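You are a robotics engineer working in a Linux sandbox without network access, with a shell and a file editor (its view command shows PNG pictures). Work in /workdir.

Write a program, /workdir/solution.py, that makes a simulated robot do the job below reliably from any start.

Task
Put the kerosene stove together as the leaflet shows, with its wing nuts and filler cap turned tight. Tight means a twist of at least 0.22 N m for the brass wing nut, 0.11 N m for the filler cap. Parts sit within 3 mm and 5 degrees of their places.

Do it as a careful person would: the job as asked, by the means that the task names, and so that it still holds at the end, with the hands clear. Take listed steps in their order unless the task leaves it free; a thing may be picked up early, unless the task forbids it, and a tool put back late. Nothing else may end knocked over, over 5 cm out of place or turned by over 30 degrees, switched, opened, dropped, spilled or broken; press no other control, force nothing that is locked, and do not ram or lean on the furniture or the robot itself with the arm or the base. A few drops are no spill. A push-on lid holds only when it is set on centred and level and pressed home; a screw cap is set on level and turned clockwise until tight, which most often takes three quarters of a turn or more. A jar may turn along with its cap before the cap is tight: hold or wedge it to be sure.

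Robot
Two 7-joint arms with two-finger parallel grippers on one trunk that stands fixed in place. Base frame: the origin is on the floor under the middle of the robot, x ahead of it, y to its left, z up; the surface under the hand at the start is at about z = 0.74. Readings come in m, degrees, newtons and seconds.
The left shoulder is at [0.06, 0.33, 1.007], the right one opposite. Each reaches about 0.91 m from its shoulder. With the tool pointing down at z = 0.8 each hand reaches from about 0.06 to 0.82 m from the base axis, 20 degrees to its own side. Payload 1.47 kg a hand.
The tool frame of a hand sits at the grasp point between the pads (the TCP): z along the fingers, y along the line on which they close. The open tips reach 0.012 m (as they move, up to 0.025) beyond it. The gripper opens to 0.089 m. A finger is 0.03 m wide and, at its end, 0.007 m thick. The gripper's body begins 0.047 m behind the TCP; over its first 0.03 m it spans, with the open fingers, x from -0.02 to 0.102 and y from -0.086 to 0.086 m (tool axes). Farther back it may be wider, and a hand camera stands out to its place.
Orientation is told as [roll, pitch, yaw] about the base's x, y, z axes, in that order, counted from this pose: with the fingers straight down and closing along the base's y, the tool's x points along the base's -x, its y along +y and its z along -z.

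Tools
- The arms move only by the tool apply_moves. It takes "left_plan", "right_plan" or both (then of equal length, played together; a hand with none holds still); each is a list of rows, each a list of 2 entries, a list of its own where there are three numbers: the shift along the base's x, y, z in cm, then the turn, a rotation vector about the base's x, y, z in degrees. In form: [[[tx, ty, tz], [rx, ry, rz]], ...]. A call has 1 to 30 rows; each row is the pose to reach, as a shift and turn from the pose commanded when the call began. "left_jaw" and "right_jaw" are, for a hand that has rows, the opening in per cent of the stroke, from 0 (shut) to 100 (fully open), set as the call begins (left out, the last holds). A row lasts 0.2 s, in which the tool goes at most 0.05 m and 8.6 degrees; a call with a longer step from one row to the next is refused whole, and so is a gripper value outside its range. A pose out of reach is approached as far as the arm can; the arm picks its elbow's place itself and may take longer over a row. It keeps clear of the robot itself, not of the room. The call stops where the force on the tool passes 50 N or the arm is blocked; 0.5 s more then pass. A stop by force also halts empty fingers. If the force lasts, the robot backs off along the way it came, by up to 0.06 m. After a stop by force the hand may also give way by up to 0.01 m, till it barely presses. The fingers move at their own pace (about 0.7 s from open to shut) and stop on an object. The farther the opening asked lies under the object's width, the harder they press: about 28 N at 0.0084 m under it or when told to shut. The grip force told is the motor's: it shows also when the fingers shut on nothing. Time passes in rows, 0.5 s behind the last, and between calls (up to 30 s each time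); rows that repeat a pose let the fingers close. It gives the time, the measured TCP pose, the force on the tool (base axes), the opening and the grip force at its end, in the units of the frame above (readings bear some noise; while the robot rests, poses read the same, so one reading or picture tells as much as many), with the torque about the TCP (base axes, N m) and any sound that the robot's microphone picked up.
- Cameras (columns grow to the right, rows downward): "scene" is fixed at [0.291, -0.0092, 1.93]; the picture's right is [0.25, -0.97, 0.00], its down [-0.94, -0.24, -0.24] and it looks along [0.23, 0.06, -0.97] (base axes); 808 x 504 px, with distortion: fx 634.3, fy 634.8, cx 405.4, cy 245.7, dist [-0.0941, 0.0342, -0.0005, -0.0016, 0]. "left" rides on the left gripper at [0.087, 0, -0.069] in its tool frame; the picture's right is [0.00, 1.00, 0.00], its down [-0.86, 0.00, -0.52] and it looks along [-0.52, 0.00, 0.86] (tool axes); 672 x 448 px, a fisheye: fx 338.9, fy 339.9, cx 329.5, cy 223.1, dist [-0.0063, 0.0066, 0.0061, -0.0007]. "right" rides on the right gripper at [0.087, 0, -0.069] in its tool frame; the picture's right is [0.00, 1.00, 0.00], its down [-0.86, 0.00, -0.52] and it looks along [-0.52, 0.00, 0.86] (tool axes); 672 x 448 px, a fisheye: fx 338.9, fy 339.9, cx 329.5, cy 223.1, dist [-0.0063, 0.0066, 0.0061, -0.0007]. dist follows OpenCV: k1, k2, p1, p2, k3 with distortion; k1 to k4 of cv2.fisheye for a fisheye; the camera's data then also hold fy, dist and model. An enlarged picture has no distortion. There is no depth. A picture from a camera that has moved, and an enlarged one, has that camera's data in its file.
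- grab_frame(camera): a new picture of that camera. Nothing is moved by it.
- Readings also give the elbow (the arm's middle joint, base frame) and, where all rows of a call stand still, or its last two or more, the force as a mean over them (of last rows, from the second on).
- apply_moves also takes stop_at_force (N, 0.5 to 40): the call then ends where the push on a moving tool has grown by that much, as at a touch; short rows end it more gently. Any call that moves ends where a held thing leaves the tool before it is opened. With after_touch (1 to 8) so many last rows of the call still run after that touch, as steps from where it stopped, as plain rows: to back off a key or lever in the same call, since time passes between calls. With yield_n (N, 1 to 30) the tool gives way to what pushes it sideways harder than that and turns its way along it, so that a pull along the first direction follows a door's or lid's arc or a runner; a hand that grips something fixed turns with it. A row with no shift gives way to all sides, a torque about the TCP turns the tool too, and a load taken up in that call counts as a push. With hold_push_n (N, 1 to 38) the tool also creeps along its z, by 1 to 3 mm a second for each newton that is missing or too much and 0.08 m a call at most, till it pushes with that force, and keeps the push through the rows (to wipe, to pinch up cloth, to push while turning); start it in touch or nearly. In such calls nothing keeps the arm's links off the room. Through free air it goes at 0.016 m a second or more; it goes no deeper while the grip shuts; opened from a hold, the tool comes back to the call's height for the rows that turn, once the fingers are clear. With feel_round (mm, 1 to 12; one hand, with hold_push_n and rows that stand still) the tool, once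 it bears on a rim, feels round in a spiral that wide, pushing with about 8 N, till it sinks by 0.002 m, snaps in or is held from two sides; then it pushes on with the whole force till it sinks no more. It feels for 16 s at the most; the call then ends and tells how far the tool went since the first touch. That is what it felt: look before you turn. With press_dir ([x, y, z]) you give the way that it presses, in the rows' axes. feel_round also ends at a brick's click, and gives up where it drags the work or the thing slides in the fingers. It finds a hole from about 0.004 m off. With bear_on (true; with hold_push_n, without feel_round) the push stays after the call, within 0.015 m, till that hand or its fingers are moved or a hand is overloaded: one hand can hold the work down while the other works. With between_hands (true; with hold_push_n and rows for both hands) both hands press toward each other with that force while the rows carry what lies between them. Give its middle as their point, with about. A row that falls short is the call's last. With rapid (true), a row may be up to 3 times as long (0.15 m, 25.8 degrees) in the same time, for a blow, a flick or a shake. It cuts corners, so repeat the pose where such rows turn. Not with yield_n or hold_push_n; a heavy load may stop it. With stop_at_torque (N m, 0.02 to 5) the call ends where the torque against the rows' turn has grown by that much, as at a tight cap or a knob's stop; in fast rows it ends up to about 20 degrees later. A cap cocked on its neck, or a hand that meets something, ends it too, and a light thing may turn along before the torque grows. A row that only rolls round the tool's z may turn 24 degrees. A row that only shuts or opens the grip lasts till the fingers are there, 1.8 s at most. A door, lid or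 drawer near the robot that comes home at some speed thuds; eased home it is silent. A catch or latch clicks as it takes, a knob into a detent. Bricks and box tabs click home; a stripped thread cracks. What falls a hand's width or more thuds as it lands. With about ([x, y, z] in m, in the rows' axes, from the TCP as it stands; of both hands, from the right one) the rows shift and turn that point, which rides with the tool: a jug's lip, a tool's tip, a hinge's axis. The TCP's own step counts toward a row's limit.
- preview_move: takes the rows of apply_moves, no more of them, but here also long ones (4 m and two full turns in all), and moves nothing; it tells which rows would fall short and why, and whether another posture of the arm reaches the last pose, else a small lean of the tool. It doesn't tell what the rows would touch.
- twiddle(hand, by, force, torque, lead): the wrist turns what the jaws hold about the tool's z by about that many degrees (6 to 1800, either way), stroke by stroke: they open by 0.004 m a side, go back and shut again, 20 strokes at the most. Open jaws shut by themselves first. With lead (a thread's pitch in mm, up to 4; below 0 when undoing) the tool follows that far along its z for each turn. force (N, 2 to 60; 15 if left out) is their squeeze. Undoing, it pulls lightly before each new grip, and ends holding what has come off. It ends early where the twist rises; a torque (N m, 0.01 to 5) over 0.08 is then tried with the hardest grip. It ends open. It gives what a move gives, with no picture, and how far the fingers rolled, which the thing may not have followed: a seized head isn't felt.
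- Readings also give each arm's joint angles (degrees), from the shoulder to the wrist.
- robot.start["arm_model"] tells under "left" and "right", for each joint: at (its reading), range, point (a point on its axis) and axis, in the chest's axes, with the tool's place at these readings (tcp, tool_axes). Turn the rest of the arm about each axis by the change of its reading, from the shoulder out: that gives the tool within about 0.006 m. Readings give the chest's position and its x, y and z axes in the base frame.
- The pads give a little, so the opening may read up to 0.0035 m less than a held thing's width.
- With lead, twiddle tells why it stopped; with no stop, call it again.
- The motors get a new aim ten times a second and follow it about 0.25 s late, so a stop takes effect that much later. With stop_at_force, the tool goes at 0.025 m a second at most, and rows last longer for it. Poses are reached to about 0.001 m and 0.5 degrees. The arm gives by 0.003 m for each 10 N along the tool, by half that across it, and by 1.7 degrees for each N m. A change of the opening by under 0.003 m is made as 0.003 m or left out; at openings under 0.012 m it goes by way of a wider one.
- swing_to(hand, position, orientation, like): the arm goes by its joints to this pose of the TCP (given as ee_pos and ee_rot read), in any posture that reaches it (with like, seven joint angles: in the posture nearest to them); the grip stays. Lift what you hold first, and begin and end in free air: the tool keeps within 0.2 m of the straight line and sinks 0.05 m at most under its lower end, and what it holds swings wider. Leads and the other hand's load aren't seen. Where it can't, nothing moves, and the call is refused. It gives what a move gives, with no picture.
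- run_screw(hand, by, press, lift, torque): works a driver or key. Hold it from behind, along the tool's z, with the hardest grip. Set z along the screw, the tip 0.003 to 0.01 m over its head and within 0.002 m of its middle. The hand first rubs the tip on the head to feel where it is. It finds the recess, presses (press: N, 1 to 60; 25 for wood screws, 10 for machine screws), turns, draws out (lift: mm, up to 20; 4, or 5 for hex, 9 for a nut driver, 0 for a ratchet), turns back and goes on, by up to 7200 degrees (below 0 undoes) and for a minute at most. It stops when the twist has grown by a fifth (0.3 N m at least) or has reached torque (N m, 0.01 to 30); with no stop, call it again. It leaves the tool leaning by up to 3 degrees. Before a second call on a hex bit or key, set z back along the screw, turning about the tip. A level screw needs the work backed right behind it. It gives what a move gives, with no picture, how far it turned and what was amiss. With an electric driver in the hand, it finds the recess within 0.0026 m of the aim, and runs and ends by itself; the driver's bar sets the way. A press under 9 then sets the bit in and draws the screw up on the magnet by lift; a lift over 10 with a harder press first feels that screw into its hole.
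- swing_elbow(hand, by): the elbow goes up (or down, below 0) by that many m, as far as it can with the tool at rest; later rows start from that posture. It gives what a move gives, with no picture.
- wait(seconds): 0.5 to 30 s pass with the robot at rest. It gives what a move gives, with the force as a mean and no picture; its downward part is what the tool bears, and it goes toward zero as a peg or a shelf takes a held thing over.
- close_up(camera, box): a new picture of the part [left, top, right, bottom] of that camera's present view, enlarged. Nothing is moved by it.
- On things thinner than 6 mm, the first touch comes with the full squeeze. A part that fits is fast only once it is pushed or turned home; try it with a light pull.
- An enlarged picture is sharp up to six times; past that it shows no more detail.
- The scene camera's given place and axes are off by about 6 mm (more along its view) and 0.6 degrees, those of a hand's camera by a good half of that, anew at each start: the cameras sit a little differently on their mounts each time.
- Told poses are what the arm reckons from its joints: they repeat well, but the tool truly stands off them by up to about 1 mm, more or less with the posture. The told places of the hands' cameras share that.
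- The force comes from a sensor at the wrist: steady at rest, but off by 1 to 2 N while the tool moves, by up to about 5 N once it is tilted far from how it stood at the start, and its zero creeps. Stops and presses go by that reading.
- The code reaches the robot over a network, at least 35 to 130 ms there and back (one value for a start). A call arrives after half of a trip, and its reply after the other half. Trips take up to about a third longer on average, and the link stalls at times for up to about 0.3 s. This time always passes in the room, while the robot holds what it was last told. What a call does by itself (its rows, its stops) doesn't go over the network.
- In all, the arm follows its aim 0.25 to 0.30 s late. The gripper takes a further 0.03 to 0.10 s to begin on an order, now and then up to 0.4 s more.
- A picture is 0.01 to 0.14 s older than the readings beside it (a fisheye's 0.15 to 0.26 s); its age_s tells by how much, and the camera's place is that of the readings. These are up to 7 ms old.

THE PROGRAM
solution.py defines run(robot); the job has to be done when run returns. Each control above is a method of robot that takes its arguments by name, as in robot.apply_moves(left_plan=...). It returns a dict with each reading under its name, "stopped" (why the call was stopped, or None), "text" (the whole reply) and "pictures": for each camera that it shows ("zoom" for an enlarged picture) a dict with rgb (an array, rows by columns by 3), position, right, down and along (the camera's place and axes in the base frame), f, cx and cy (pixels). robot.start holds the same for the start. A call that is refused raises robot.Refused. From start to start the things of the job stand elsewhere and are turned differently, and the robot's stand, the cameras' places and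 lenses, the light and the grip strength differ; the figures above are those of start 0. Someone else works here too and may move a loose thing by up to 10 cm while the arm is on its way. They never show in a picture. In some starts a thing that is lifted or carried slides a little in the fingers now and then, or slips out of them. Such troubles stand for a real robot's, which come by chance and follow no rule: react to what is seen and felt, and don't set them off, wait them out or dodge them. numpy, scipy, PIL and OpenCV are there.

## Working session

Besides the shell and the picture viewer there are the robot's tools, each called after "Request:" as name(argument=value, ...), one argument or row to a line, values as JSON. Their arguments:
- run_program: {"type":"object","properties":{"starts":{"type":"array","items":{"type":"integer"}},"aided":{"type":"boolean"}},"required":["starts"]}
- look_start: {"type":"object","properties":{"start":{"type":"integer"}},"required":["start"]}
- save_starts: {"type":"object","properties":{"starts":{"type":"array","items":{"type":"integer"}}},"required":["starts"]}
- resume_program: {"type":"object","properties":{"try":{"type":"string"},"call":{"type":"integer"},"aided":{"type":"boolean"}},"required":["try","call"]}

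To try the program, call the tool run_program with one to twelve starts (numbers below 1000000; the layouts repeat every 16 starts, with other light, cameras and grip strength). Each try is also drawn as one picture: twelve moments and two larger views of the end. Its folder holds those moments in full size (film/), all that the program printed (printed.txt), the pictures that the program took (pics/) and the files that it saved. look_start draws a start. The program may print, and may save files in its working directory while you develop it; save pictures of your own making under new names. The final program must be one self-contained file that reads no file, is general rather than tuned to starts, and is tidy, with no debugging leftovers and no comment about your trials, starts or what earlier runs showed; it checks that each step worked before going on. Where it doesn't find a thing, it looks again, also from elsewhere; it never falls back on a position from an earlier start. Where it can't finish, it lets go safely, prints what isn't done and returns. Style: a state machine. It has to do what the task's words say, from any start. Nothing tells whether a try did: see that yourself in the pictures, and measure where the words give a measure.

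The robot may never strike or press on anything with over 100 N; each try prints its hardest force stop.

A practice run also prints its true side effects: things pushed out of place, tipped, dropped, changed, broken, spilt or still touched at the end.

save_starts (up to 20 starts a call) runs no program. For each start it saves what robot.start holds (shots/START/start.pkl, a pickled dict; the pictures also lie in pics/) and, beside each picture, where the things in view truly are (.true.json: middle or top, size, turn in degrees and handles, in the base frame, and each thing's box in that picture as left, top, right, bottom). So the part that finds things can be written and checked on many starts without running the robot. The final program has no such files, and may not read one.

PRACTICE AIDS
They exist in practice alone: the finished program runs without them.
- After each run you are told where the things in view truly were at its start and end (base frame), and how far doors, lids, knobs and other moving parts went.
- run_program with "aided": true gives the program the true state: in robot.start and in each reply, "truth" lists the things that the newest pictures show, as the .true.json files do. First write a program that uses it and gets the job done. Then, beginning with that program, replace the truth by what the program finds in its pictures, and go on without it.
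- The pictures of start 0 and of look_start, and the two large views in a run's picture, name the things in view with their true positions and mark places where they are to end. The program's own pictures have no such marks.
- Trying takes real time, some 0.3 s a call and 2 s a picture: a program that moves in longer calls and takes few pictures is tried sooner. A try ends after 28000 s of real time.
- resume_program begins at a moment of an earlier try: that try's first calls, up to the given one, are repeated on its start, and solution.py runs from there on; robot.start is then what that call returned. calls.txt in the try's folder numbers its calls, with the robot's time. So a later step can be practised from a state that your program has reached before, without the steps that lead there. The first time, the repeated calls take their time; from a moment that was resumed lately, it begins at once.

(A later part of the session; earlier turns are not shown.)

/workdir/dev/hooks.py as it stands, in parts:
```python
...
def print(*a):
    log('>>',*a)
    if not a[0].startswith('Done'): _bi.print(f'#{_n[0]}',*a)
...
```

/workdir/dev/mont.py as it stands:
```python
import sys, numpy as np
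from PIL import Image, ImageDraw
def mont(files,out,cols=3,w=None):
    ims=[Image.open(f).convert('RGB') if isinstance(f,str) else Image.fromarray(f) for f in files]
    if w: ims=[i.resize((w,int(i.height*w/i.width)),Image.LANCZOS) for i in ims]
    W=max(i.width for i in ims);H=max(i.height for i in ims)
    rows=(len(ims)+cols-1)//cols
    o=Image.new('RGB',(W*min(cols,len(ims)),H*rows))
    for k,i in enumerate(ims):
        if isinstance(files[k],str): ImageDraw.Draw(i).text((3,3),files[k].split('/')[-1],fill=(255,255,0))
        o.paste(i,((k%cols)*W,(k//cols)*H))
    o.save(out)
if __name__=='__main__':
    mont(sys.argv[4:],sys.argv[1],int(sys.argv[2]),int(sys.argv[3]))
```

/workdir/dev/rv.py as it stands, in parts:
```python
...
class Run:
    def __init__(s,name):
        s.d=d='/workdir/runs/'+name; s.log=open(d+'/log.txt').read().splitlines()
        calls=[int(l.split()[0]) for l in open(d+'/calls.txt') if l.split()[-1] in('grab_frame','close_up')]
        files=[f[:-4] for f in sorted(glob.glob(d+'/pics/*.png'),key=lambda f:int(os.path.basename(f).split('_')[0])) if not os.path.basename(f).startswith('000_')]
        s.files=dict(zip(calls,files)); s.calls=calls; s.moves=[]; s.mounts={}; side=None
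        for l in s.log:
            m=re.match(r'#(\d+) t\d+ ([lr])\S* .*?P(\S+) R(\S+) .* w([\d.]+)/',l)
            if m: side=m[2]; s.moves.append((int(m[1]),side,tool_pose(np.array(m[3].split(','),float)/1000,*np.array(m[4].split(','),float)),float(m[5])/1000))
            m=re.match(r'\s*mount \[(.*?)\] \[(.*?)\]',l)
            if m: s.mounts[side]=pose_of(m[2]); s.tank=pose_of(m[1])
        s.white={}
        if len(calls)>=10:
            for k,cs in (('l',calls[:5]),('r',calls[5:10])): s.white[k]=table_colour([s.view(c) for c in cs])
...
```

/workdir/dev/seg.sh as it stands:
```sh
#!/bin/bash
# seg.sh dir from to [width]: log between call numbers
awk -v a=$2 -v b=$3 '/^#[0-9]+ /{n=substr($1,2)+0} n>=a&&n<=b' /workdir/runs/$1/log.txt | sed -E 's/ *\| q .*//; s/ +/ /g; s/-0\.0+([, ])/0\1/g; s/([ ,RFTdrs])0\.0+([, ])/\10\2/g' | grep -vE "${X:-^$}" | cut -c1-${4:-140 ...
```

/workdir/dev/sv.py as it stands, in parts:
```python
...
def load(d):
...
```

Request:
run_program(
  starts=[33,34,35,36,39,40,43,44,45,46,47,38],
)

```text
start 33: the program ran to its end; ended at 1561 s after 869 calls; force stops 0; side effects: none; picture: runs/031_start33/film.png
truly, at the start (base frame, m): stove tank middle [0.411, 0.009, 0.845], turned -88.0 degrees; stove wick middle [0.299, 0.357, 0.778], turned -89.0 degrees; stove wick middle [0.299, 0.325, 0.778], turned -89.0 degrees; stove wick middle [0.299, 0.293, 0.778], turned -89.0 degrees; stove wick middle [0.3, 0.261, 0.778], turned -89.0 degrees; stove wick middle [0.3, 0.229, 0.778], turned -89.0 degrees; stove wick middle [0.3, 0.197, 0.778], turned -89.0 degrees; fuel dipstick middle [0.233, 0.414, 0.746], turned -82.0 degrees; narrow flame sleeve middle [0.406, -0.406, 0.774], turned 67.0 degrees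; flame spreader middle [0.501, -0.43, 0.754], turned 51.0 degrees; wide flame sleeve middle [0.284, -0.437, 0.779], turned -92.0 degrees; stove chimney middle [0.301, -0.273, 0.782], turned -112.0 degrees; stove top plate middle [0.553, 0.31, 0.746], turned -166.0 degrees; pan ring middle [0.518, -0.229, 0.76], turned -84.0 degrees; brass wing nut middle [0.301, 0.428, 0.749], turned -2.0 degrees; brass wing nut middle [0.243, 0.109, 0.749], turned -87.0 degrees
truly, at the end (base frame, m): stove tank middle [0.41, 0.009, 0.845], turned -89.0 degrees; stove wick middle [0.441, -0.008, 0.83], turned -88.0 degrees; fuel dipstick middle [0.459, -0.072, 0.825], turned -165.0 degrees; narrow flame sleeve middle [0.41, 0.008, 0.872], turned 83.0 degrees; flame spreader middle [0.411, 0.008, 0.912], turned 143.0 degrees; wide flame sleeve middle [0.41, 0.009, 0.877], turned -13.0 degrees; stove chimney middle [0.41, 0.009, 0.88], turned -63.0 degrees; stove top plate middle [0.41, 0.007, 0.936], turned 152.0 degrees; pan ring middle [0.518, -0.229, 0.76], turned -84.0 degrees; brass wing nut middle [0.36, 0.091, 0.942], turned -75.0 degrees; brass wing nut middle [0.506, 0.011, 0.942], turned 166.0 degrees; brass wing nut middle [0.338, -0.145, 0.749], turned -84.0 degrees; filler cap middle [0.317, 0.007, 0.811], turned 25.0 degrees; wick block middle [0.3, 0.267, 0.755], turned -89.0 degrees
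#319 Setback: the wide sleeve didn't come up with the hand.
#363 Setback: the left hand was stopped on its way (stopped in row 9 (left hand): the held thing left the tool; the commanded pose is now the measured one).
#400 Setback: the plate didn't come up with the hand.
#409 Setback: the plate didn't come up with the hand.
#422 Setback: the plate didn't come up with the hand.
#426 The plate stands elsewhere now.
#433 Setback: the plate didn't come up with the hand.
#445 Setback: the left hand was stopped on its way (stopped in row 1 (left hand): the held thing left the tool; the commanded pose is now the measured one).
#586 The nut stands elsewhere now.
#683 Looking again for the nut.
#705 Looking again for the nut.
#729 Looking again for the nut.
#753 Looking again for the nut.
#777 Looking again for the nut.
#799 Looking again for the nut.
#821 Looking again for the nut.
#844 Looking again for the nut.
#869 Not done: nut, pan ring.

start 34: the program ran to its end; ended at 227 s after 136 calls; force stops 0; side effects: stove wick on the floor; picture: runs/031_start34/film.png
truly, at the start (base frame, m): stove tank middle [0.638, 0.077, 0.845], turned 178.0 degrees; stove wick middle [0.441, 0.343, 0.778], turned -89.0 degrees; stove wick middle [0.441, 0.311, 0.778], turned -89.0 degrees; stove wick middle [0.442, 0.279, 0.778], turned -89.0 degrees; stove wick middle [0.443, 0.247, 0.778], turned -89.0 degrees; stove wick middle [0.443, 0.215, 0.778], turned -89.0 degrees; stove wick middle [0.444, 0.183, 0.778], turned -89.0 degrees; fuel dipstick middle [0.36, 0.344, 0.745], turned 79.0 degrees; narrow flame sleeve middle [0.561, -0.472, 0.774], turned 175.0 degrees; flame spreader middle [0.66, -0.419, 0.754], turned 173.0 degrees; wide flame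 sleeve middle [0.469, -0.335, 0.779], turned 19.0 degrees; stove chimney middle [0.42, -0.188, 0.782], turned 166.0 degrees; stove top plate middle [0.71, 0.405, 0.746], turned -116.0 degrees; pan ring middle [0.651, -0.25, 0.76], turned 6.0 degrees; brass wing nut middle [0.409, 0.017, 0.749], turned 39.0 degrees; brass wing nut middle [0.483, 0.007, 0.749], turned -67.0 degrees
truly, at the end (base frame, m): stove tank middle [0.638, 0.077, 0.845], turned 178.0 degrees; stove wick middle [0.207, -0.092, 0.004], turned 179.0 degrees; stove wick middle [0.442, 0.311, 0.778], turned -89.0 degrees; stove wick middle [0.442, 0.279, 0.778], turned -89.0 degrees; stove wick middle [0.443, 0.247, 0.778], turned -89.0 degrees; stove wick middle [0.443, 0.215, 0.778], turned -89.0 degrees; stove wick middle [0.444, 0.183, 0.778], turned -89.0 degrees; fuel dipstick middle [0.36, 0.344, 0.745], turned 79.0 degrees; narrow flame sleeve middle [0.561, -0.472, 0.774], turned 175.0 degrees; flame spreader middle [0.66, -0.419, 0.754], turned 173.0 degrees; wide flame sleeve middle [0.469, -0.335, 0.779], turned 19.0 degrees; stove chimney middle [0.42, -0.188, 0.782], turned 166.0 degrees; stove top plate middle [0.71, 0.405, 0.746], turned -116.0 degrees; pan ring middle [0.651, -0.25, 0.76], turned 6.0 degrees; brass wing nut middle [0.409, 0.017, 0.749], turned 39.0 degrees; brass wing nut middle [0.483, 0.007, 0.749], turned -67.0 degrees
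#33 Setback: the right camera doesn't show the tank clearly.
#35 Looking again for the wick.
#71 Setback: the fingers didn't close on the tank.
#79 Setback: the fingers didn't close on the tank.
#91 Setback: the tank wouldn't slide (stopped in row 4 (left hand): the held thing left the tool; the commanded pose is now the measured one).
#103 Setback: the tank wouldn't slide (stopped in row 4 (left hand): the held thing left the tool; the commanded pose is now the measured one).
#107 The tank stands elsewhere now.
#117 Setback: the tank wouldn't slide (stopped in row 5 (left hand): the held thing left the tool; the commanded pose is now the measured one).
#128 Setback: the tank was moved.
#136 Not done: wick, wick, wick, wick, wick, wick, dipstick, cap, narrow sleeve, spreader, wide sleeve, chimney, plate, nut, nut, nut, pan ring.

start 35: the program ran to its end; ended at 290 s after 153 calls; force stops 0; side effects: none; picture: runs/031_start35/film.png
truly, at the start (base frame, m): stove tank middle [0.725, 0.15, 0.845], turned -90.0 degrees; stove wick middle [0.571, 0.518, 0.778], turned -80.0 degrees; stove wick middle [0.577, 0.487, 0.778], turned -80.0 degrees; stove wick middle [0.583, 0.455, 0.778], turned -80.0 degrees; stove wick middle [0.588, 0.424, 0.778], turned -80.0 degrees; stove wick middle [0.594, 0.392, 0.778], turned -80.0 degrees; stove wick middle [0.6, 0.361, 0.778], turned -80.0 degrees; fuel dipstick middle [0.707, 0.34, 0.746], turned -172.0 degrees; narrow flame sleeve middle [0.627, -0.342, 0.774], turned 107.0 degrees; flame spreader middle [0.779, -0.343, 0.754], turned 126.0 degrees; wide flame sleeve middle [0.614, -0.222, 0.779], turned 15.0 degrees; stove chimney middle [0.607, -0.067, 0.782], turned -82.0 degrees;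 stove top plate middle [0.787, 0.519, 0.746], turned -178.0 degrees; pan ring middle [0.814, -0.117, 0.76], turned -94.0 degrees; brass wing nut middle [0.84, 0.329, 0.749], turned -114.0 degrees; brass wing nut middle [0.558, 0.276, 0.749], turned -145.0 degrees
truly, at the end (base frame, m): stove tank middle [0.725, 0.15, 0.845], turned -90.0 degrees; stove wick middle [0.571, 0.518, 0.778], turned -80.0 degrees; stove wick middle [0.577, 0.487, 0.778], turned -80.0 degrees; stove wick middle [0.583, 0.455, 0.778], turned -80.0 degrees; stove wick middle [0.588, 0.424, 0.778], turned -80.0 degrees; stove wick middle [0.594, 0.392, 0.778], turned -80.0 degrees; stove wick middle [0.6, 0.361, 0.778], turned -80.0 degrees; fuel dipstick middle [0.707, 0.34, 0.746], turned -172.0 degrees; narrow flame sleeve middle [0.627, -0.342, 0.774], turned 107.0 degrees; flame spreader middle [0.779, -0.343, 0.754], turned 126.0 degrees; wide flame sleeve middle [0.614, -0.222, 0.779], turned 15.0 degrees; stove chimney middle [0.607, -0.067, 0.782], turned -82.0 degrees; stove top plate middle [0.787, 0.519, 0.746], turned -178.0 degrees; pan ring middle [0.814, -0.117, 0.76], turned -94.0 degrees; brass wing nut middle [0.84, 0.329, 0.749], turned -114.0 degrees; brass wing nut middle [0.7, -0.302, 0.749], turned -121.0 degrees
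#98 Setback: the fingers didn't close on the tank.
#110 Setback: the tank wouldn't slide (stopped in row 3 (left hand): the held thing left the tool; the commanded pose is now the measured one).
#118 Setback: the fingers didn't close on the tank.
#130 Setback: the tank wouldn't slide (stopped in row 3 (left hand): the held thing left the tool; the commanded pose is now the measured one).
#134 The tank stands elsewhere now.
#144 Setback: the tank wouldn't slide (stopped in row 3 (left hand): the held thing left the tool; the commanded pose is now the measured one).
#146 Setback: the tank is out of reach and can't be drawn nearer.
#148 Setback: the tank is out of reach and can't be drawn nearer.
#150 Setback: the tank is out of reach and can't be drawn nearer.
#153 Not done: wick, wick, wick, wick, wick, wick, dipstick, cap, narrow sleeve, spreader, wide sleeve, chimney, plate, nut, nut, nut, pan ring.

start 36: the program ran to its end; ended at 1308 s after 686 calls; force stops 0; side effects: none; picture: runs/031_start36/film.png
truly, at the start (base frame, m): stove tank middle [0.498, 0.05, 0.845], turned -94.0 degrees; stove wick middle [0.342, 0.406, 0.778], turned -88.0 degrees; stove wick middle [0.342, 0.374, 0.778], turned -88.0 degrees; stove wick middle [0.343, 0.342, 0.778], turned -88.0 degrees; stove wick middle [0.344, 0.31, 0.778], turned -88.0 degrees; stove wick middle [0.345, 0.278, 0.778], turned -88.0 degrees; stove wick middle [0.346, 0.246, 0.778], turned -88.0 degrees; fuel dipstick middle [0.312, 0.467, 0.746], turned 71.0 degrees; narrow flame sleeve middle [0.463, -0.431, 0.774], turned 41.0 degrees; flame spreader middle [0.551, -0.403, 0.754], turned 112.0 degrees; wide flame sleeve middle [0.342, -0.399, 0.779], turned 42.0 degrees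; stove chimney middle [0.335, -0.161, 0.782], turned -95.0 degrees; stove top plate middle [0.583, 0.352, 0.746], turned -77.0 degrees; pan ring middle [0.552, -0.216, 0.76], turned -95.0 degrees; brass wing nut middle [0.409, 0.457, 0.749], turned -62.0 degrees; brass wing nut middle [0.33, 0.099, 0.749], turned 156.0 degrees
truly, at the end (base frame, m): stove tank middle [0.498, 0.05, 0.845], turned -94.0 degrees; stove wick middle [0.526, 0.031, 0.83], turned 148.0 degrees; stove wick middle [0.528, 0.065, 0.83], turned 27.0 degrees; stove wick middle [0.5, 0.084, 0.83], turned -101.0 degrees; stove wick middle [0.47, 0.069, 0.83], turned 116.0 degrees; fuel dipstick middle [0.54, -0.035, 0.825], turned 132.0 degrees; narrow flame sleeve middle [0.498, 0.05, 0.872], turned -7.0 degrees; flame spreader middle [0.497, 0.049, 0.912], turned 137.0 degrees; wide flame sleeve middle [0.498, 0.05, 0.877], turned -5.0 degrees; stove chimney middle [0.498, 0.049, 0.88], turned 22.0 degrees; stove top plate middle [0.499, 0.049, 0.936], turned 146.0 degrees; pan ring middle [0.506, 0.055, 0.946], turned 32.0 degrees; brass wing nut middle [0.455, 0.136, 0.942], turned 96.0 degrees; brass wing nut middle [0.594, 0.044, 0.942], turned 162.0 degrees; brass wing nut middle [0.445, -0.03, 0.942], turned -146.0 degrees; filler cap middle [0.405, 0.056, 0.811], turned 106.0 degrees
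#332 Setback: the plate didn't come up with the hand.
#336 The plate stands elsewhere now.
#342 Setback: the fingers didn't close on the plate.
#346 The plate stands elsewhere now.
#556 Setback: the hand met something on its way down to the nut.
#686 The stove is put together.

start 39: the program ran to its end; ended at 181 s after 82 calls; force stops 0; side effects: none; picture: runs/031_start39/film.png
truly, at the start (base frame, m): stove tank middle [0.625, 0.05, 0.845], turned -90.0 degrees; stove wick middle [0.503, 0.4, 0.778], turned -92.0 degrees; stove wick middle [0.503, 0.369, 0.778], turned -92.0 degrees; stove wick middle [0.502, 0.337, 0.778], turned -92.0 degrees; stove wick middle [0.501, 0.305, 0.778], turned -92.0 degrees; stove wick middle [0.5, 0.273, 0.778], turned -92.0 degrees; stove wick middle [0.499, 0.241, 0.778], turned -92.0 degrees; fuel dipstick middle [0.424, 0.472, 0.746], turned -138.0 degrees; narrow flame sleeve middle [0.773, -0.459, 0.774], turned 50.0 degrees; flame spreader middle [0.593, -0.445, 0.754], turned -96.0 degrees; wide flame sleeve middle [0.515, -0.323, 0.779], turned 160.0 degrees; stove chimney middle [0.503, -0.15, 0.782], turned -90.0 degrees; stove top plate middle [0.698, 0.352, 0.746], turned 163.0 degrees; pan ring middle [0.705, -0.215, 0.76], turned -80.0 degrees; brass wing nut middle [0.428, 0.177, 0.749], turned 95.0 degrees; brass wing nut middle [0.473, 0.127, 0.749], turned -39.0 degrees
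truly, at the end (base frame, m): stove tank middle [0.625, 0.05, 0.845], turned -90.0 degrees; stove wick middle [0.503, 0.4, 0.778], turned -92.0 degrees; stove wick middle [0.503, 0.369, 0.778], turned -92.0 degrees; stove wick middle [0.502, 0.337, 0.778], turned -92.0 degrees; stove wick middle [0.501, 0.305, 0.778], turned -92.0 degrees; stove wick middle [0.5, 0.273, 0.778], turned -92.0 degrees; stove wick middle [0.499, 0.241, 0.778], turned -92.0 degrees; fuel dipstick middle [0.424, 0.472, 0.746], turned -138.0 degrees; narrow flame sleeve middle [0.773, -0.459, 0.774], turned 50.0 degrees; flame spreader middle [0.593, -0.445, 0.754], turned -96.0 degrees; wide flame sleeve middle [0.515, -0.323, 0.779], turned 160.0 degrees; stove chimney middle [0.503, -0.15, 0.782], turned -90.0 degrees; stove top plate middle [0.698, 0.352, 0.746], turned 163.0 degrees; pan ring middle [0.705, -0.215, 0.76], turned -80.0 degrees; brass wing nut middle [0.428, 0.177, 0.749], turned 95.0 degrees; brass wing nut middle [0.473, 0.127, 0.749], turned -39.0 degrees
#68 The rack stands elsewhere now.
#68 Setback: the tank is out of reach and can't be drawn nearer.
#70 Setback: the tank is out of reach and can't be drawn nearer.
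#72 Setback: the tank is out of reach and can't be drawn nearer.
#74 Setback: the tank is out of reach and can't be drawn nearer.
#76 Setback: the tank is out of reach and can't be drawn nearer.
#78 Setback: the tank is out of reach and can't be drawn nearer.
#79 Setback: the tank is out of reach and can't be drawn nearer.
#80 Setback: the tank is out of reach and can't be drawn nearer.
#82 Not done: wick, wick, wick, wick, wick, wick, dipstick, cap, narrow sleeve, spreader, wide sleeve, chimney, plate, nut, nut, nut, pan ring.

start 40: the program ran to its end; ended at 1304 s after 675 calls; force stops 0; side effects: none; picture: runs/031_start40/film.png
truly, at the start (base frame, m): stove tank middle [0.505, 0.015, 0.845], turned -89.0 degrees; stove wick middle [0.376, 0.421, 0.778], turned -81.0 degrees; stove wick middle [0.381, 0.39, 0.778], turned -81.0 degrees; stove wick middle [0.385, 0.358, 0.778], turned -81.0 degrees; stove wick middle [0.39, 0.327, 0.778], turned -81.0 degrees; stove wick middle [0.395, 0.295, 0.778], turned -81.0 degrees; stove wick middle [0.4, 0.263, 0.778], turned -81.0 degrees; fuel dipstick middle [0.332, 0.453, 0.746], turned 117.0 degrees; narrow flame sleeve middle [0.397, -0.494, 0.774], turned -129.0 degrees; flame spreader middle [0.617, -0.436, 0.754], turned -27.0 degrees; wide flame sleeve middle [0.408, -0.353, 0.779], turned -80.0 degrees; stove chimney middle [0.386, -0.186, 0.782], turned -89.0 degrees; stove top plate middle [0.617, 0.37, 0.746], turned -119.0 degrees; pan ring middle [0.594, -0.24, 0.76], turned -98.0 degrees; brass wing nut middle [0.342, -0.086, 0.749], turned -64.0 degrees; brass wing nut middle [0.314, 0.25, 0.749], turned 94.0 degrees
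truly, at the end (base frame, m): stove tank middle [0.505, 0.015, 0.845], turned -89.0 degrees; stove wick middle [0.505, 0.049, 0.83], turned 91.0 degrees; stove wick middle [0.476, -0.003, 0.83], turned 31.0 degrees; fuel dipstick middle [0.553, -0.067, 0.825], turned 136.0 degrees; narrow flame sleeve middle [0.505, 0.015, 0.872], turned 141.0 degrees; flame spreader middle [0.505, 0.015, 0.912], turned 108.0 degrees; wide flame sleeve middle [0.504, 0.015, 0.877], turned -112.0 degrees; stove chimney middle [0.505, 0.014, 0.88], turned -29.0 degrees; stove top plate middle [0.505, 0.014, 0.936], turned -89.0 degrees; pan ring middle [0.496, 0.013, 0.946], turned -180.0 degrees; brass wing nut middle [0.458, -0.069, 0.942], turned -138.0 degrees; brass wing nut middle [0.456, 0.097, 0.942], turned 99.0 degrees; brass wing nut middle [0.601, 0.016, 0.942], turned -17.0 degrees; filler cap middle [0.412, 0.013, 0.811], turned 24.0 degrees; wick block middle [0.369, 0.306, 0.755], turned -81.0 degrees
#339 Setback: the left hand was stopped on its way (stopped in row 6 (left hand): the held thing left the tool; the commanded pose is now the measured one).
#654 Setback: the hand met something on its way down to the pan ring.
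#658 The pan ring stands elsewhere now.
#675 The stove is put together.

start 43: the program ran to its end; ended at 302 s after 155 calls; force stops 0; side effects: none; picture: runs/031_start43/film.png
truly, at the start (base frame, m): stove tank middle [0.714, 0.162, 0.845], turned -89.0 degrees; stove wick middle [0.561, 0.54, 0.778], turned -94.0 degrees; stove wick middle [0.559, 0.508, 0.778], turned -94.0 degrees; stove wick middle [0.557, 0.476, 0.778], turned -94.0 degrees; stove wick middle [0.554, 0.444, 0.778], turned -94.0 degrees; stove wick middle [0.552, 0.413, 0.778], turned -94.0 degrees; stove wick middle [0.55, 0.381, 0.778], turned -94.0 degrees; fuel dipstick middle [0.513, 0.387, 0.746], turned -9.0 degrees; narrow flame sleeve middle [0.635, -0.354, 0.774], turned -13.0 degrees; flame spreader middle [0.773, -0.327, 0.754], turned -127.0 degrees; wide flame sleeve middle [0.589, -0.206, 0.779], turned -80.0 degrees; stove chimney middle [0.619, -0.06, 0.782], turned -93.0 degrees; stove top plate middle [0.755, 0.42, 0.746], turned -90.0 degrees; pan ring middle [0.814, -0.156, 0.76], turned -93.0 degrees; brass wing nut middle [0.682, 0.583, 0.749], turned -80.0 degrees; brass wing nut middle [0.559, 0.249, 0.749], turned 36.0 degrees
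truly, at the end (base frame, m): stove tank middle [0.714, 0.162, 0.845], turned -89.0 degrees; stove wick middle [0.561, 0.54, 0.778], turned -94.0 degrees; stove wick middle [0.559, 0.508, 0.778], turned -94.0 degrees; stove wick middle [0.557, 0.476, 0.778], turned -94.0 degrees; stove wick middle [0.554, 0.444, 0.778], turned -94.0 degrees; stove wick middle [0.552, 0.413, 0.778], turned -94.0 degrees; stove wick middle [0.55, 0.381, 0.778], turned -94.0 degrees; fuel dipstick middle [0.513, 0.387, 0.746], turned -9.0 degrees; narrow flame sleeve middle [0.635, -0.354, 0.774], turned -13.0 degrees; flame spreader middle [0.773, -0.327, 0.754], turned -127.0 degrees; wide flame sleeve middle [0.589, -0.206, 0.779], turned -80.0 degrees; stove chimney middle [0.619, -0.06, 0.782], turned -93.0 degrees; stove top plate middle [0.755, 0.42, 0.746], turned -90.0 degrees; pan ring middle [0.814, -0.156, 0.76], turned -93.0 degrees; brass wing nut middle [0.682, 0.583, 0.749], turned -80.0 degrees; brass wing nut middle [0.698, -0.261, 0.749], turned 90.0 degrees
#96 Setback: the fingers didn't close on the tank.
#104 Setback: the fingers didn't close on the tank.
#111 Setback: the hand met something on its way down to the tank.
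#119 Setback: the fingers didn't close on the tank.
#127 Setback: the fingers didn't close on the tank.
#136 Setback: the fingers didn't close on the tank.
#144 Setback: the fingers didn't close on the tank.
#152 Setback: the fingers didn't close on the tank.
#155 Not done: wick, wick, wick, wick, wick, wick, dipstick, cap, narrow sleeve, spreader, wide sleeve, chimney, plate, nut, nut, nut, pan ring.

start 44: the program ran to its end; ended at 789 s after 484 calls; force stops 3, the hardest at 56 N; side effects: none; picture: runs/031_start44/film.png
truly, at the start (base frame, m): stove tank middle [0.544, 0.228, 0.845], turned -83.0 degrees; stove wick middle [0.373, 0.568, 0.778], turned -89.0 degrees; stove wick middle [0.373, 0.536, 0.778], turned -89.0 degrees; stove wick middle [0.374, 0.504, 0.778], turned -89.0 degrees; stove wick middle [0.374, 0.472, 0.778], turned -89.0 degrees; stove wick middle [0.374, 0.44, 0.778], turned -89.0 degrees; stove wick middle [0.375, 0.408, 0.778], turned -89.0 degrees; fuel dipstick middle [0.37, 0.65, 0.746], turned 61.0 degrees; narrow flame sleeve middle [0.487, -0.241, 0.774], turned -174.0 degrees; flame spreader middle [0.673, -0.234, 0.754], turned 25.0 degrees; wide flame sleeve middle [0.392, -0.136, 0.779], turned -112.0 degrees; stove chimney middle [0.386, 0.014, 0.782], turned -97.0 degrees; stove top plate middle [0.581, 0.501, 0.746], turned 93.0 degrees; pan ring middle [0.6, -0.036, 0.76], turned 102.0 degrees; brass wing nut middle [0.387, 0.212, 0.749], turned -109.0 degrees; brass wing nut middle [0.429, 0.556, 0.749], turned -87.0 degrees
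truly, at the end (base frame, m): stove tank middle [0.544, 0.228, 0.845], turned -83.0 degrees; stove wick middle [0.575, 0.215, 0.83], turned 151.0 degrees; fuel dipstick middle [0.602, 0.153, 0.826], turned 173.0 degrees; narrow flame sleeve middle [0.544, 0.229, 0.872], turned 119.0 degrees; flame spreader middle [0.543, 0.229, 0.912], turned 168.0 degrees; wide flame sleeve middle [0.544, 0.227, 0.877], turned 47.0 degrees; stove chimney middle [0.545, 0.227, 0.88], turned -179.0 degrees; stove top plate middle [0.547, 0.229, 0.943], turned -82.0 degrees; pan ring middle [0.6, -0.036, 0.76], turned 102.0 degrees; brass wing nut middle [0.357, 0.0, 0.749], turned 60.0 degrees; brass wing nut middle [0.429, 0.556, 0.749], turned -87.0 degrees; brass wing nut middle [0.31, 0.233, 0.749], turned 28.0 degrees; filler cap middle [0.452, 0.216, 0.811], turned 65.0 degrees; wick block middle [0.374, 0.478, 0.755], turned -89.0 degrees
#119 Setback: the wick doesn't go into its place.
#369 The nut stands elsewhere now.
#402 Setback: the plate slipped out of the fingers.
#426 Setback: the right hand was stopped on its way (stopped in row 7 (right hand): the force on the tool passed its limit at 55 N (the readings are from after the stop); the commanded pose is now the measured one).
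#428 Looking again for the plate.
#447 Setback: the right hand was stopped on its way (stopped in row 7 (right hand): the force on the tool passed its limit at 50 N (the readings are from after the stop); the commanded pose is now the measured one).
#449 Looking again for the plate.
#464 Setback: the right hand was stopped on its way (stopped in row 7 (right hand): the force on the tool passed its limit at 56 N (the readings are from after the stop); the commanded pose is now the measured one).
#466 Looking again for the plate.
#481 Setback: the right hand was stopped on its way (stopped in row 4 (right hand): the arm was blocked; the commanded pose is now the measured one).
#484 Not done: plate, nut, nut, nut, pan ring.

start 45: the program ran to its end; ended at 468 s after 381 calls; force stops 0; side effects: none; picture: runs/031_start45/film.png
truly, at the start (base frame, m): stove tank middle [0.575, 0.05, 0.845], turned -90.0 degrees; stove wick middle [0.442, 0.409, 0.778], turned -95.0 degrees; stove wick middle [0.439, 0.377, 0.778], turned -95.0 degrees; stove wick middle [0.436, 0.346, 0.778], turned -95.0 degrees; stove wick middle [0.434, 0.314, 0.778], turned -95.0 degrees; stove wick middle [0.431, 0.282, 0.778], turned -95.0 degrees; stove wick middle [0.428, 0.25, 0.778], turned -95.0 degrees; fuel dipstick middle [0.375, 0.341, 0.746], turned -1.0 degrees; narrow flame sleeve middle [0.61, -0.355, 0.774], turned -68.0 degrees; flame spreader middle [0.635, -0.485, 0.754], turned 152.0 degrees; wide flame sleeve middle [0.429, -0.325, 0.779], turned -57.0 degrees; stove chimney middle [0.455, -0.149, 0.782], turned -95.0 degrees; stove top plate middle [0.626, 0.346, 0.746], turned -98.0 degrees; pan ring middle [0.665, -0.177, 0.76], turned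 -88.0 degrees; brass wing nut middle [0.427, 0.153, 0.749], turned 93.0 degrees; brass wing nut middle [0.426, 0.11, 0.749], turned 170.0 degrees
truly, at the end (base frame, m): stove tank middle [0.575, 0.05, 0.845], turned -90.0 degrees; stove wick middle [0.575, 0.016, 0.83], turned 74.0 degrees; stove wick middle [0.604, 0.033, 0.83], turned 149.0 degrees; stove wick middle [0.576, 0.056, 0.854], turned -67.0 degrees; stove wick middle [0.433, 0.314, 0.778], turned -95.0 degrees; stove wick middle [0.43, 0.282, 0.778], turned -95.0 degrees; stove wick middle [0.428, 0.25, 0.778], turned -95.0 degrees; fuel dipstick middle [0.375, 0.341, 0.746], turned -1.0 degrees; narrow flame sleeve middle [0.61, -0.355, 0.774], turned -68.0 degrees; flame spreader middle [0.635, -0.485, 0.754], turned 152.0 degrees; wide flame sleeve middle [0.429, -0.325, 0.779], turned -57.0 degrees; stove chimney middle [0.455, -0.149, 0.782], turned -95.0 degrees; stove top plate middle [0.626, 0.346, 0.746], turned -98.0 degrees; pan ring middle [0.665, -0.177, 0.76], turned -88.0 degrees; brass wing nut middle [0.427, 0.153, 0.749], turned 93.0 degrees; brass wing nut middle [0.426, 0.11, 0.749], turned 170.0 degrees
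#117 Setback: the wick doesn't go into its place.
#143 Setback: the wick doesn't go into its place.
#169 Setback: the wick doesn't go into its place.
#195 Setback: the wick doesn't go into its place.
#221 Setback: the wick doesn't go into its place.
#247 Setback: the wick doesn't go into its place.
#273 Setback: the wick doesn't go into its place.
#299 Setback: the wick doesn't go into its place.
#325 Setback: the wick doesn't go into its place.
#351 Setback: the wick doesn't go into its place.
#377 Setback: the wick doesn't go into its place.
#381 Not done: wick, wick, wick, wick, dipstick, cap, narrow sleeve, spreader, wide sleeve, chimney, plate, nut, nut, nut, pan ring.

start 46: the program ran to its end; ended at 214 s after 135 calls; force stops 0; side effects: none; picture: runs/031_start46/film.png
truly, at the start (base frame, m): stove tank middle [0.653, 0.205, 0.845], turned -92.0 degrees; stove wick middle [0.411, 0.544, 0.778], turned -93.0 degrees; stove wick middle [0.409, 0.512, 0.778], turned -93.0 degrees; stove wick middle [0.408, 0.48, 0.778], turned -93.0 degrees; stove wick middle [0.406, 0.448, 0.778], turned -93.0 degrees; stove wick middle [0.405, 0.416, 0.778], turned -93.0 degrees; stove wick middle [0.403, 0.384, 0.778], turned -93.0 degrees; fuel dipstick middle [0.387, 0.653, 0.746], turned -76.0 degrees; narrow flame sleeve middle [0.557, -0.304, 0.774], turned -110.0 degrees; flame spreader middle [0.669, -0.261, 0.754], turned 165.0 degrees; wide flame sleeve middle [0.48, -0.134, 0.779], turned 87.0 degrees; stove chimney middle [0.434, 0.031, 0.782], turned -94.0 degrees; stove top plate middle [0.606, 0.599, 0.746], turned 174.0 degrees; pan ring middle [0.651, -0.026, 0.76], turned -93.0 degrees; brass wing nut middle [0.697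, 0.365, 0.749], turned 173.0 degrees; brass wing nut middle [0.451, 0.18, 0.749], turned 140.0 degrees
truly, at the end (base frame, m): stove tank middle [0.65, 0.206, 0.845], turned -92.0 degrees; stove wick middle [0.411, 0.544, 0.778], turned -93.0 degrees; stove wick middle [0.409, 0.512, 0.778], turned -93.0 degrees; stove wick middle [0.408, 0.48, 0.778], turned -93.0 degrees; stove wick middle [0.406, 0.448, 0.778], turned -93.0 degrees; stove wick middle [0.405, 0.416, 0.778], turned -93.0 degrees; stove wick middle [0.403, 0.384, 0.778], turned -93.0 degrees; fuel dipstick middle [0.387, 0.653, 0.746], turned -76.0 degrees; narrow flame sleeve middle [0.557, -0.304, 0.774], turned -110.0 degrees; flame spreader middle [0.669, -0.261, 0.754], turned 165.0 degrees; wide flame sleeve middle [0.48, -0.134, 0.779], turned 87.0 degrees; stove chimney middle [0.434, 0.031, 0.782], turned -94.0 degrees; stove top plate middle [0.606, 0.599, 0.746], turned 174.0 degrees; pan ring middle [0.651, -0.026, 0.76], turned -93.0 degrees; brass wing nut middle [0.697, 0.365, 0.749], turned 173.0 degrees; brass wing nut middle [0.451, 0.18, 0.749], turned 140.0 degrees
#33 Setback: the right camera doesn't show the tank clearly.
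#35 Looking again for the wick.
#67 The tank stands elsewhere now.
#77 Setback: the tank wouldn't slide (stopped in row 3 (left hand): the held thing left the tool; the commanded pose is now the measured one).
#81 The tank stands elsewhere now.
#91 Setback: the tank wouldn't slide (stopped in row 4 (left hand): the held thing left the tool; the commanded pose is now the measured one).
#99 Setback: the fingers didn't close on the tank.
#106 Setback: the hand met something on its way down to the tank.
#118 Setback: the tank wouldn't slide (stopped in row 3 (left hand): the held thing left the tool; the commanded pose is now the measured one).
#122 The tank stands elsewhere now.
#132 Setback: the tank wouldn't slide (stopped in row 4 (left hand): the held thing left the tool; the commanded pose is now the measured one).
#135 Not done: wick, wick, wick, wick, wick, wick, dipstick, cap, narrow sleeve, spreader, wide sleeve, chimney, plate, nut, nut, nut, pan ring.

start 47: the program ran to its end; ended at 241 s after 114 calls; force stops 0; side effects: none; picture: runs/031_start47/film.png
truly, at the start (base frame, m): stove tank middle [0.555, 0.099, 0.845], turned -94.0 degrees; stove wick middle [0.376, 0.454, 0.778], turned -90.0 degrees; stove wick middle [0.375, 0.422, 0.778], turned -90.0 degrees; stove wick middle [0.375, 0.39, 0.778], turned -90.0 degrees; stove wick middle [0.375, 0.358, 0.778], turned -90.0 degrees; stove wick middle [0.375, 0.326, 0.778], turned -90.0 degrees; stove wick middle [0.374, 0.294, 0.778], turned -90.0 degrees; fuel dipstick middle [0.318, 0.053, 0.746], turned -107.0 degrees; narrow flame sleeve middle [0.542, -0.413, 0.774], turned 172.0 degrees; flame spreader middle [0.427, -0.222, 0.754], turned 98.0 degrees; wide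 flame sleeve middle [0.42, -0.348, 0.779], turned -128.0 degrees; stove chimney middle [0.403, -0.1, 0.782], turned -90.0 degrees; stove top plate middle [0.579, 0.406, 0.746], turned -68.0 degrees; pan ring middle [0.594, -0.149, 0.76], turned -92.0 degrees; brass wing nut middle [0.36, 0.182, 0.749], turned -176.0 degrees; brass wing nut middle [0.312, 0.343, 0.749], turned 98.0 degrees
truly, at the end (base frame, m): stove tank middle [0.555, 0.099, 0.845], turned -94.0 degrees; stove wick middle [0.376, 0.454, 0.778], turned -90.0 degrees; stove wick middle [0.375, 0.422, 0.778], turned -90.0 degrees; stove wick middle [0.375, 0.39, 0.778], turned -90.0 degrees; stove wick middle [0.375, 0.358, 0.778], turned -90.0 degrees; stove wick middle [0.375, 0.326, 0.778], turned -90.0 degrees; stove wick middle [0.374, 0.294, 0.778], turned -90.0 degrees; fuel dipstick middle [0.318, 0.053, 0.746], turned -107.0 degrees; narrow flame sleeve middle [0.542, -0.413, 0.774], turned 172.0 degrees; flame spreader middle [0.427, -0.222, 0.754], turned 98.0 degrees; wide flame sleeve middle [0.42, -0.348, 0.779], turned -128.0 degrees; stove chimney middle [0.403, -0.1, 0.782], turned -90.0 degrees; stove top plate middle [0.579, 0.406, 0.746], turned -68.0 degrees; pan ring middle [0.594, -0.149, 0.76], turned -92.0 degrees; brass wing nut middle [0.36, 0.182, 0.749], turned -176.0 degrees; brass wing nut middle [0.312, 0.343, 0.749], turned 98.0 degrees
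#33 Setback: the right camera doesn't show the tank clearly.
#35 Looking again for the wick.
#64 Looking again for the wick.
#72 Looking again for the wick.
#81 Looking again for the wick.
#88 Looking again for the wick.
#97 Looking again for the wick.
#104 Looking again for the wick.
#114 Not done: wick, wick, wick, wick, wick, wick, dipstick, cap, narrow sleeve, spreader, wide sleeve, chimney, plate, nut, nut, nut, pan ring.

start 38: the program ran to its end; ended at 285 s after 161 calls; force stops 0; side effects: none; picture: runs/031_start38/film.png
truly, at the start (base frame, m): stove tank middle [0.59, 0.129, 0.845], turned -90.0 degrees; stove wick middle [0.426, 0.47, 0.778], turned -94.0 degrees; stove wick middle [0.423, 0.438, 0.778], turned -94.0 degrees; stove wick middle [0.421, 0.406, 0.778], turned -94.0 degrees; stove wick middle [0.418, 0.374, 0.778], turned -94.0 degrees; stove wick middle [0.416, 0.342, 0.778], turned -94.0 degrees; stove wick middle [0.413, 0.311, 0.778], turned -94.0 degrees; fuel dipstick middle [0.455, 0.435, 0.746], turned 164.0 degrees; narrow flame sleeve middle [0.543, -0.365, 0.774], turned -111.0 degrees; flame spreader middle [0.698, -0.393, 0.754], turned -163.0 degrees; wide flame sleeve middle [0.465, -0.256, 0.779], turned -78.0 degrees; stove chimney middle [0.432, -0.109, 0.782], turned -85.0 degrees; stove top plate middle [0.66, 0.447, 0.746], turned -114.0 degrees; pan ring middle [0.656, -0.182, 0.76], turned -101.0 degrees; brass wing nut middle [0.41, 0.198, 0.749], turned -52.0 degrees; brass wing nut middle [0.39, 0.122, 0.749], turned 37.0 degrees
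truly, at the end (base frame, m): stove tank middle [0.59, 0.129, 0.845], turned -90.0 degrees; stove wick middle [0.59, 0.095, 0.83], turned -122.0 degrees; stove wick middle [0.619, 0.112, 0.83], turned 180.0 degrees; stove wick middle [0.619, 0.145, 0.83], turned 14.0 degrees; stove wick middle [0.59, 0.163, 0.83], turned -94.0 degrees; stove wick middle [0.561, 0.146, 0.83], turned -32.0 degrees; stove wick middle [0.56, 0.112, 0.83], turned 12.0 degrees; fuel dipstick middle [0.455, 0.435, 0.746], turned 164.0 degrees; narrow flame sleeve middle [0.543, -0.365, 0.774], turned -111.0 degrees; flame spreader middle [0.698, -0.393, 0.754], turned -163.0 degrees; wide flame sleeve middle [0.465, -0.256, 0.779], turned -78.0 degrees; stove chimney middle [0.432, -0.109, 0.782], turned -85.0 degrees; stove top plate middle [0.66, 0.447, 0.746], turned -114.0 degrees; pan ring middle [0.656, -0.182, 0.76], turned -101.0 degrees; brass wing nut middle [0.41, 0.198, 0.749], turned -52.0 degrees; brass wing nut middle [0.39, 0.122, 0.749], turned 37.0 degrees
#85 The dipstick stands elsewhere now.
#149 Setback: no hand can bring the dipstick to its place.
#151 Setback: no hand can bring the dipstick to its place.
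#153 Setback: no hand can bring the dipstick to its place.
#155 Setback: no hand can bring the dipstick to its place.
#156 Setback: no hand can bring the dipstick to its place.
#157 Setback: no hand can bring the dipstick to its place.
#158 Setback: no hand can bring the dipstick to its place.
#159 Setback: no hand can bring the dipstick to its place.
#161 Not done: dipstick, cap, narrow sleeve, spreader, wide sleeve, chimney, plate, nut, nut, nut, pan ring.
```

```bash
cd /workdir; du -sh runs/031_* | tr '\n' ' '; for d in runs/030_* runs/031_*; do cp -al $d/pics $d/kept; done; sed -i "s#d+'/pics/\*.png'#d+('/kept' if os.path.isdir(d+'/kept') else '/pics')+'/*.png'#" dev/rv.py; echo; for d in runs/031_*; do echo -n "$(basename $d) "; grep "^== " $d/log.txt | tail -1 | awk '{printf "real %s | ",$NF}'; grep " mount " $d/log.txt | sed -E 's/.*\] \[(.*)\] M\(([0-9.]+).*/\2 [\1]/' | tr '\n' ' '; echo; done
```

```text
115M	runs/031_start33 30M	runs/031_start34 30M	runs/031_start35 82M	runs/031_start36 36M	runs/031_start38 21M	runs/031_start39 76M	runs/031_start40 31M	runs/031_start43 73M	runs/031_start44 37M	runs/031_start45 30M	runs/031_start46 29M	runs/031_start47 
031_start33 real 2119 | 0.84 [-1.4,0.6,10.3 | 0.1,-0.0,0.3] 0.82 [1.0,-3.1,3.3 | 0.1,0.1,0.0] 
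031_start34 real 257 | 0.21 [1.3,-0.4,0.1 | -0.1,-0.2,-0.1] 
031_start35 real 315 | 0.72 [-0.3,3.8,-4.3 | 0.0,0.2,0.5] 0.81 [-0.8,0.5,4.9 | 0.0,-0.1,0.0] 
031_start36 real 2303 | 0.87 [1.7,1.9,-1.0 | 0.3,-0.2,0.2] 0.87 [-1.0,0.4,-8.6 | -0.3,-0.0,-0.2] 
031_start38 real 332 | 0.79 [-2.1,-1.0,4.4 | -0.2,0.0,0.0] 0.87 [1.5,0.4,-5.6 | -0.1,0.1,-0.1] 
031_start39 real 196 | 0.53 [-0.9,-2.1,0.3 | -0.2,0.0,0.5] 0.75 [2.1,-1.1,4.1 | -0.3,0.1,0.4] 
031_start40 real 2118 | 0.77 [0.0,1.9,-1.7 | -0.1,-0.1,0.1] 0.82 [-0.9,1.4,0.2 | 0.1,0.1,-0.1] 
031_start43 real 329 | 0.76 [-3.4,-1.2,-5.6 | -0.0,0.2,-0.0] 0.76 [-0.8,-0.5,5.3 | 0.4,-0.1,0.1] 
031_start44 real 950 | 0.54 [0.2,2.1,-1.0 | 0.3,0.2,-0.2] 0.62 [0.5,0.1,0.4 | 0.3,0.1,-0.1] 
031_start45 real 577 | 0.82 [0.7,0.7,-2.2 | 0.2,-0.4,0.4] 0.85 [0.4,0.7,-7.8 | -0.1,0.1,0.1] 
031_start46 real 248 | 0.25 [-1.1,0.8,-0.6 | 0.2,0.1,-0.4] 
031_start47 real 240 | 0.31 [1.5,-0.2,-0.7 | -0.1,-0.3,0.3] 
```

```bash
cd /workdir; S(){ X='^==|review' dev/seg.sh $1 $2 $3 ${4:-150}; echo; }; S 031_start33 314 324; S 031_start33 356 366;  S 031_start33 395 401; S 031_start33 438 448; S 031_start40 333 341
```

```text
#316 t573 r1 P321.2,-458.5,927.9 R0.2,-0.2,-120.1 F0.3,0.2,0.1 T-0.02,0.04,-0.02 w23.5/0
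#317 t577 r19 force=4 P320.8,-458.6,832.5 R0.1,-0.2,-120.1 F0.6,0.2,0 T-0.04,0.10,-0.02 w23.5/0
#318 t579 r1 jaw=0 P320.9,-458.6,832.6 R0.1,-0.3,-120.1 F0.9,0.2,0 T-0.05,0.10,-0.02 w5.2/27
#319 t581 r7 P320.7,-458.6,927.5 R0.1,-0.2,-120.1 F0.6,0.2,-0.5 T-0.04,0.10,-0.02 w0.0/23 the held thing left the to
>> Setback: the wide sleeve didn't come up with the hand.
#320 t582 r1 jaw=11.2 P320.7,-458.6,927.5 R0.1,-0.2,-120.1 F0.7,0.1,-0.4 T-0.03,0.11,-0.02 w9.9/0
#321 t583 r5 P320.7,-458.5,988.3 R0.1,-0.2,-120.1 F0.2,0.2,-0.5 T-0.03,0.04,-0.03 w9.9/0
 errand wide sleeve right seat 3.4 0,-10,-165 -> 0,-10,-89 cpu 0
#322 t586 r7 jaw=24.7 P298.6,-478.1,930.1 R0,-10.2,-165.1 F0.5,0.2,-0.1 T-0.03,0.10,-0.02 w22.0/0
 find_near fetch wide sleeve M(0.90,194) d0.6,-0.1,0 r0,0.0,0 s0.0

#356 t644 l14 jaw=73 P639.1,284.5,856.1 R-1.6,0.1,73.9 F-0.6,-0.1,0.3 T0.02,-0.06,0.02 w64.4/0
 find_near fetch plate M(0.87,419) d-0.6,-0.2,0 r0,0,0 s0.2
#359 t645 l1 P639.3,284.6,856.6 R-1.6,0.1,74.0 F-0.6,0.1,0.5 T-0.01,-0.06,0.02 w64.4/0
#360 t650 l20 force=4 P639.1,284.4,761.3 R-1.5,0.1,73.9 F-0.2,-0.4,1.5 T-0.01,-0.03,0.02 w64.4/0 the force on the tool chan
#361 t651 l1 jaw=0 P638.9,285.0,762.4 R-1.2,0,74.0 F-2.4,0.8,5.5 T-0.18,0.21,0.03 w57.7/27
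#362 t653 l7 P638.7,284.7,856.7 R-1.7,0,74.0 F-0.3,0,-2.1 T-0.05,-0.27,0.02 w57.7/28
#363 t656 l17 P606.6,155.3,1033.2 R-1.4,0,60.1 F0,0.0,0.7 T0.02,0.02,0.02 w0.0/22 the held thing left the to
>> Setback: the left hand was stopped on its way (stopped in row 9 (left hand): the held thing left the tool; the commanded pose is now the measured o
#364 t657 l1 jaw=11.2 P606.9,155.8,1033.1 R-1.4,0,60.1 F-0.3,-0.1,0.4 T0.03,-0.04,0.01 w9.9/0
#365 t658 l5 P606.4,155.2,1093.2 R-1.4,0,60.1 F-0.2,0.1,0.1 T0.01,-0.02,0.01 w9.9/0
#366 t660 l8 jaw=100 P524.5,177.3,958.1 R-0.1,15.0,79.9 F-0.4,0.3,0.9 T0,-0.05,0.03 w88.7/0

#397 t710 l1 P626.7,171.2,856.6 R-1.7,-0.2,61.4 F-0.3,0,0.7 T0,-0.03,0.02 w64.7/0
#398 t715 l20 force=4 P627.2,171.0,761.2 R-1.6,-0.2,61.4 F-0.1,0.1,1.6 T-0.02,0.01,0.03 w64.7/1 the force on the tool chan
#399 t717 l1 jaw=0 P627.1,171.3,762.8 R-1.3,-0.2,61.6 F-0.4,-0.1,3.4 T0.10,-0.07,0.12 w57.7/27
#400 t719 l7 P627.2,170.6,857.1 R-1.7,0,61.4 F0.4,-0.4,1.1 T0.07,0.06,0.03 w3.2/4 the held thing left the to
>> Setback: the plate didn't come up with the hand.
#401 t720 l1 jaw=14.8 P627.2,170.7,857.1 R-1.6,0.1,61.4 F-0.4,0.2,0.6 T-0.02,-0.06,0.02 w12.8/0

#438 t798 l27 jaw=73 P624.4,174.0,856.9 R-1.7,0.1,60.6 F0,-0.1,0.6 T0.03,0.01,0.02 w64.7/0
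 find_near fetch plate M(0.46,222) d4.9,1.0,-0.1 r0,0,-6.0 s0.3
#441 t800 l1 P624.8,167.8,856.8 R-1.8,0,54.3 F-0.1,0.3,0.7 T-0.03,-0.01,0.01 w64.7/0
#442 t804 l20 force=4 P624.4,167.5,761.3 R-1.7,0.1,54.4 F-0.6,0.4,1.5 T0.01,-0.01,0.03 w65.3/1 the force on the tool chan
#443 t806 l1 jaw=0 P624.6,167.3,762.5 R-1.5,0.1,54.3 F-1.3,0.7,4.7 T0.09,0.29,-0.02 w59.2/27
#444 t808 l7 P624.5,167.9,856.3 R-2.0,0,54.4 F0,1.0,-1.3 T-0.08,-0.17,-0.10 w58.9/27
#445 t809 l14 P624.1,167.8,865.0 R-1.5,0,54.4 F-0.4,0.3,0.8 T-0.03,-0.04,0.03 w0.0/21 the held thing left the to
>> Setback: the left hand was stopped on its way (stopped in row 1 (left hand): the held thing left the tool; the commanded pose is now the measured o
#446 t810 l1 jaw=11.2 P624.3,167.6,864.9 R-1.6,0,54.4 F-0.3,0,0.9 T0.01,-0.01,0.01 w9.9/0
#447 t811 l5 P623.9,168.0,925.7 R-1.7,0,54.4 F-0.3,0.3,0.9 T-0.03,-0.02,0.01 w9.9/0
#448 t817 l26 jaw=100 P562.3,239.6,958.2 R0.1,14.8,-119.8 F-0.1,0,0.8 T-0.01,0.01,0.02 w88.7/0

#335 t616 l1 P705.1,393.1,857.0 R-1.4,0.3,105.3 F-0.2,-0.8,-0.7 T0.15,-0.02,-0.02 w65.3/0
#336 t621 l20 force=4 P705.2,393.5,761.0 R-1.3,0.2,105.4 F0.2,-1.4,1.0 T0.21,0.02,-0.01 w65.3/0 the force on the tool chan
#337 t622 l1 jaw=0 P705.0,393.5,762.2 R-1.0,0.5,105.6 F1.0,-0.8,1.9 T0.12,0.09,-0.01 w59.2/26
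#338 t624 l7 P705.4,393.5,855.5 R-1.6,0.2,105.4 F-0.3,-1.2,-2.4 T0.26,-0.28,-0.03 w58.9/26
#339 t626 l16 P701.6,374.4,1030.8 R-1.5,0.2,107.1 F-0.3,-0.2,0.1 T0.07,-0.04,-0.03 w0.0/17 the held thing left the to
>> Setback: the left hand was stopped on its way (stopped in row 6 (left hand): the held thing left the tool; the commanded pose is now the measured o
#340 t627 l1 jaw=11.2 P701.4,374.6,1030.7 R-1.6,0.3,106.9 F0.1,-0.8,-0.3 T0.15,0.02,-0.02 w9.9/0
#341 t629 l4 P701.9,374.0,1075.7 R-1.6,0.3,106.9 F0.1,-1.0,-0.6 T0.18,0.02,-0.02 w9.9/0
```

```bash
cd /workdir; grep -il plate dev/e*.py dev/old_task.py; grep -n -i -B1 -A12 "plate" dev/e1[0-2].py | head -70; python - <<'EOF'
import json,glob
for f in glob.glob('/workdir/shots/0/*.true.json')+glob.glob('/workdir/shots/0/pics/*scene*.true.json'):
    j=json.load(open(f))
    for t in (j if isinstance(j,list) else j.get('things',j.values())):
        if 'plate' in str(t) or 'tank' in str(t): print(t)
    break
EOF
```

```text
dev/e13.py
dev/e14.py
dev/e2.py
dev/e7.py
dev/e8.py
dev/old_task.py
{'name': 'stove tank', 'centre': [0.564, 0.18, 0.845], 'size': [0.228, 0.228, 0.211], 'yaw': -74.0, 'tilt': 0, 'foot_top_z': [0.74, 0.951], 'box': [279, 154, 404, 298]}
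{'name': 'stove top plate', 'centre': [0.565, 0.492, 0.746], 'size': [0.242, 0.238, 0.012], 'yaw': 102.0, 'tilt': 0, 'foot_top_z': [0.74, 0.752], 'box': [132, 146, 253, 262]}
```

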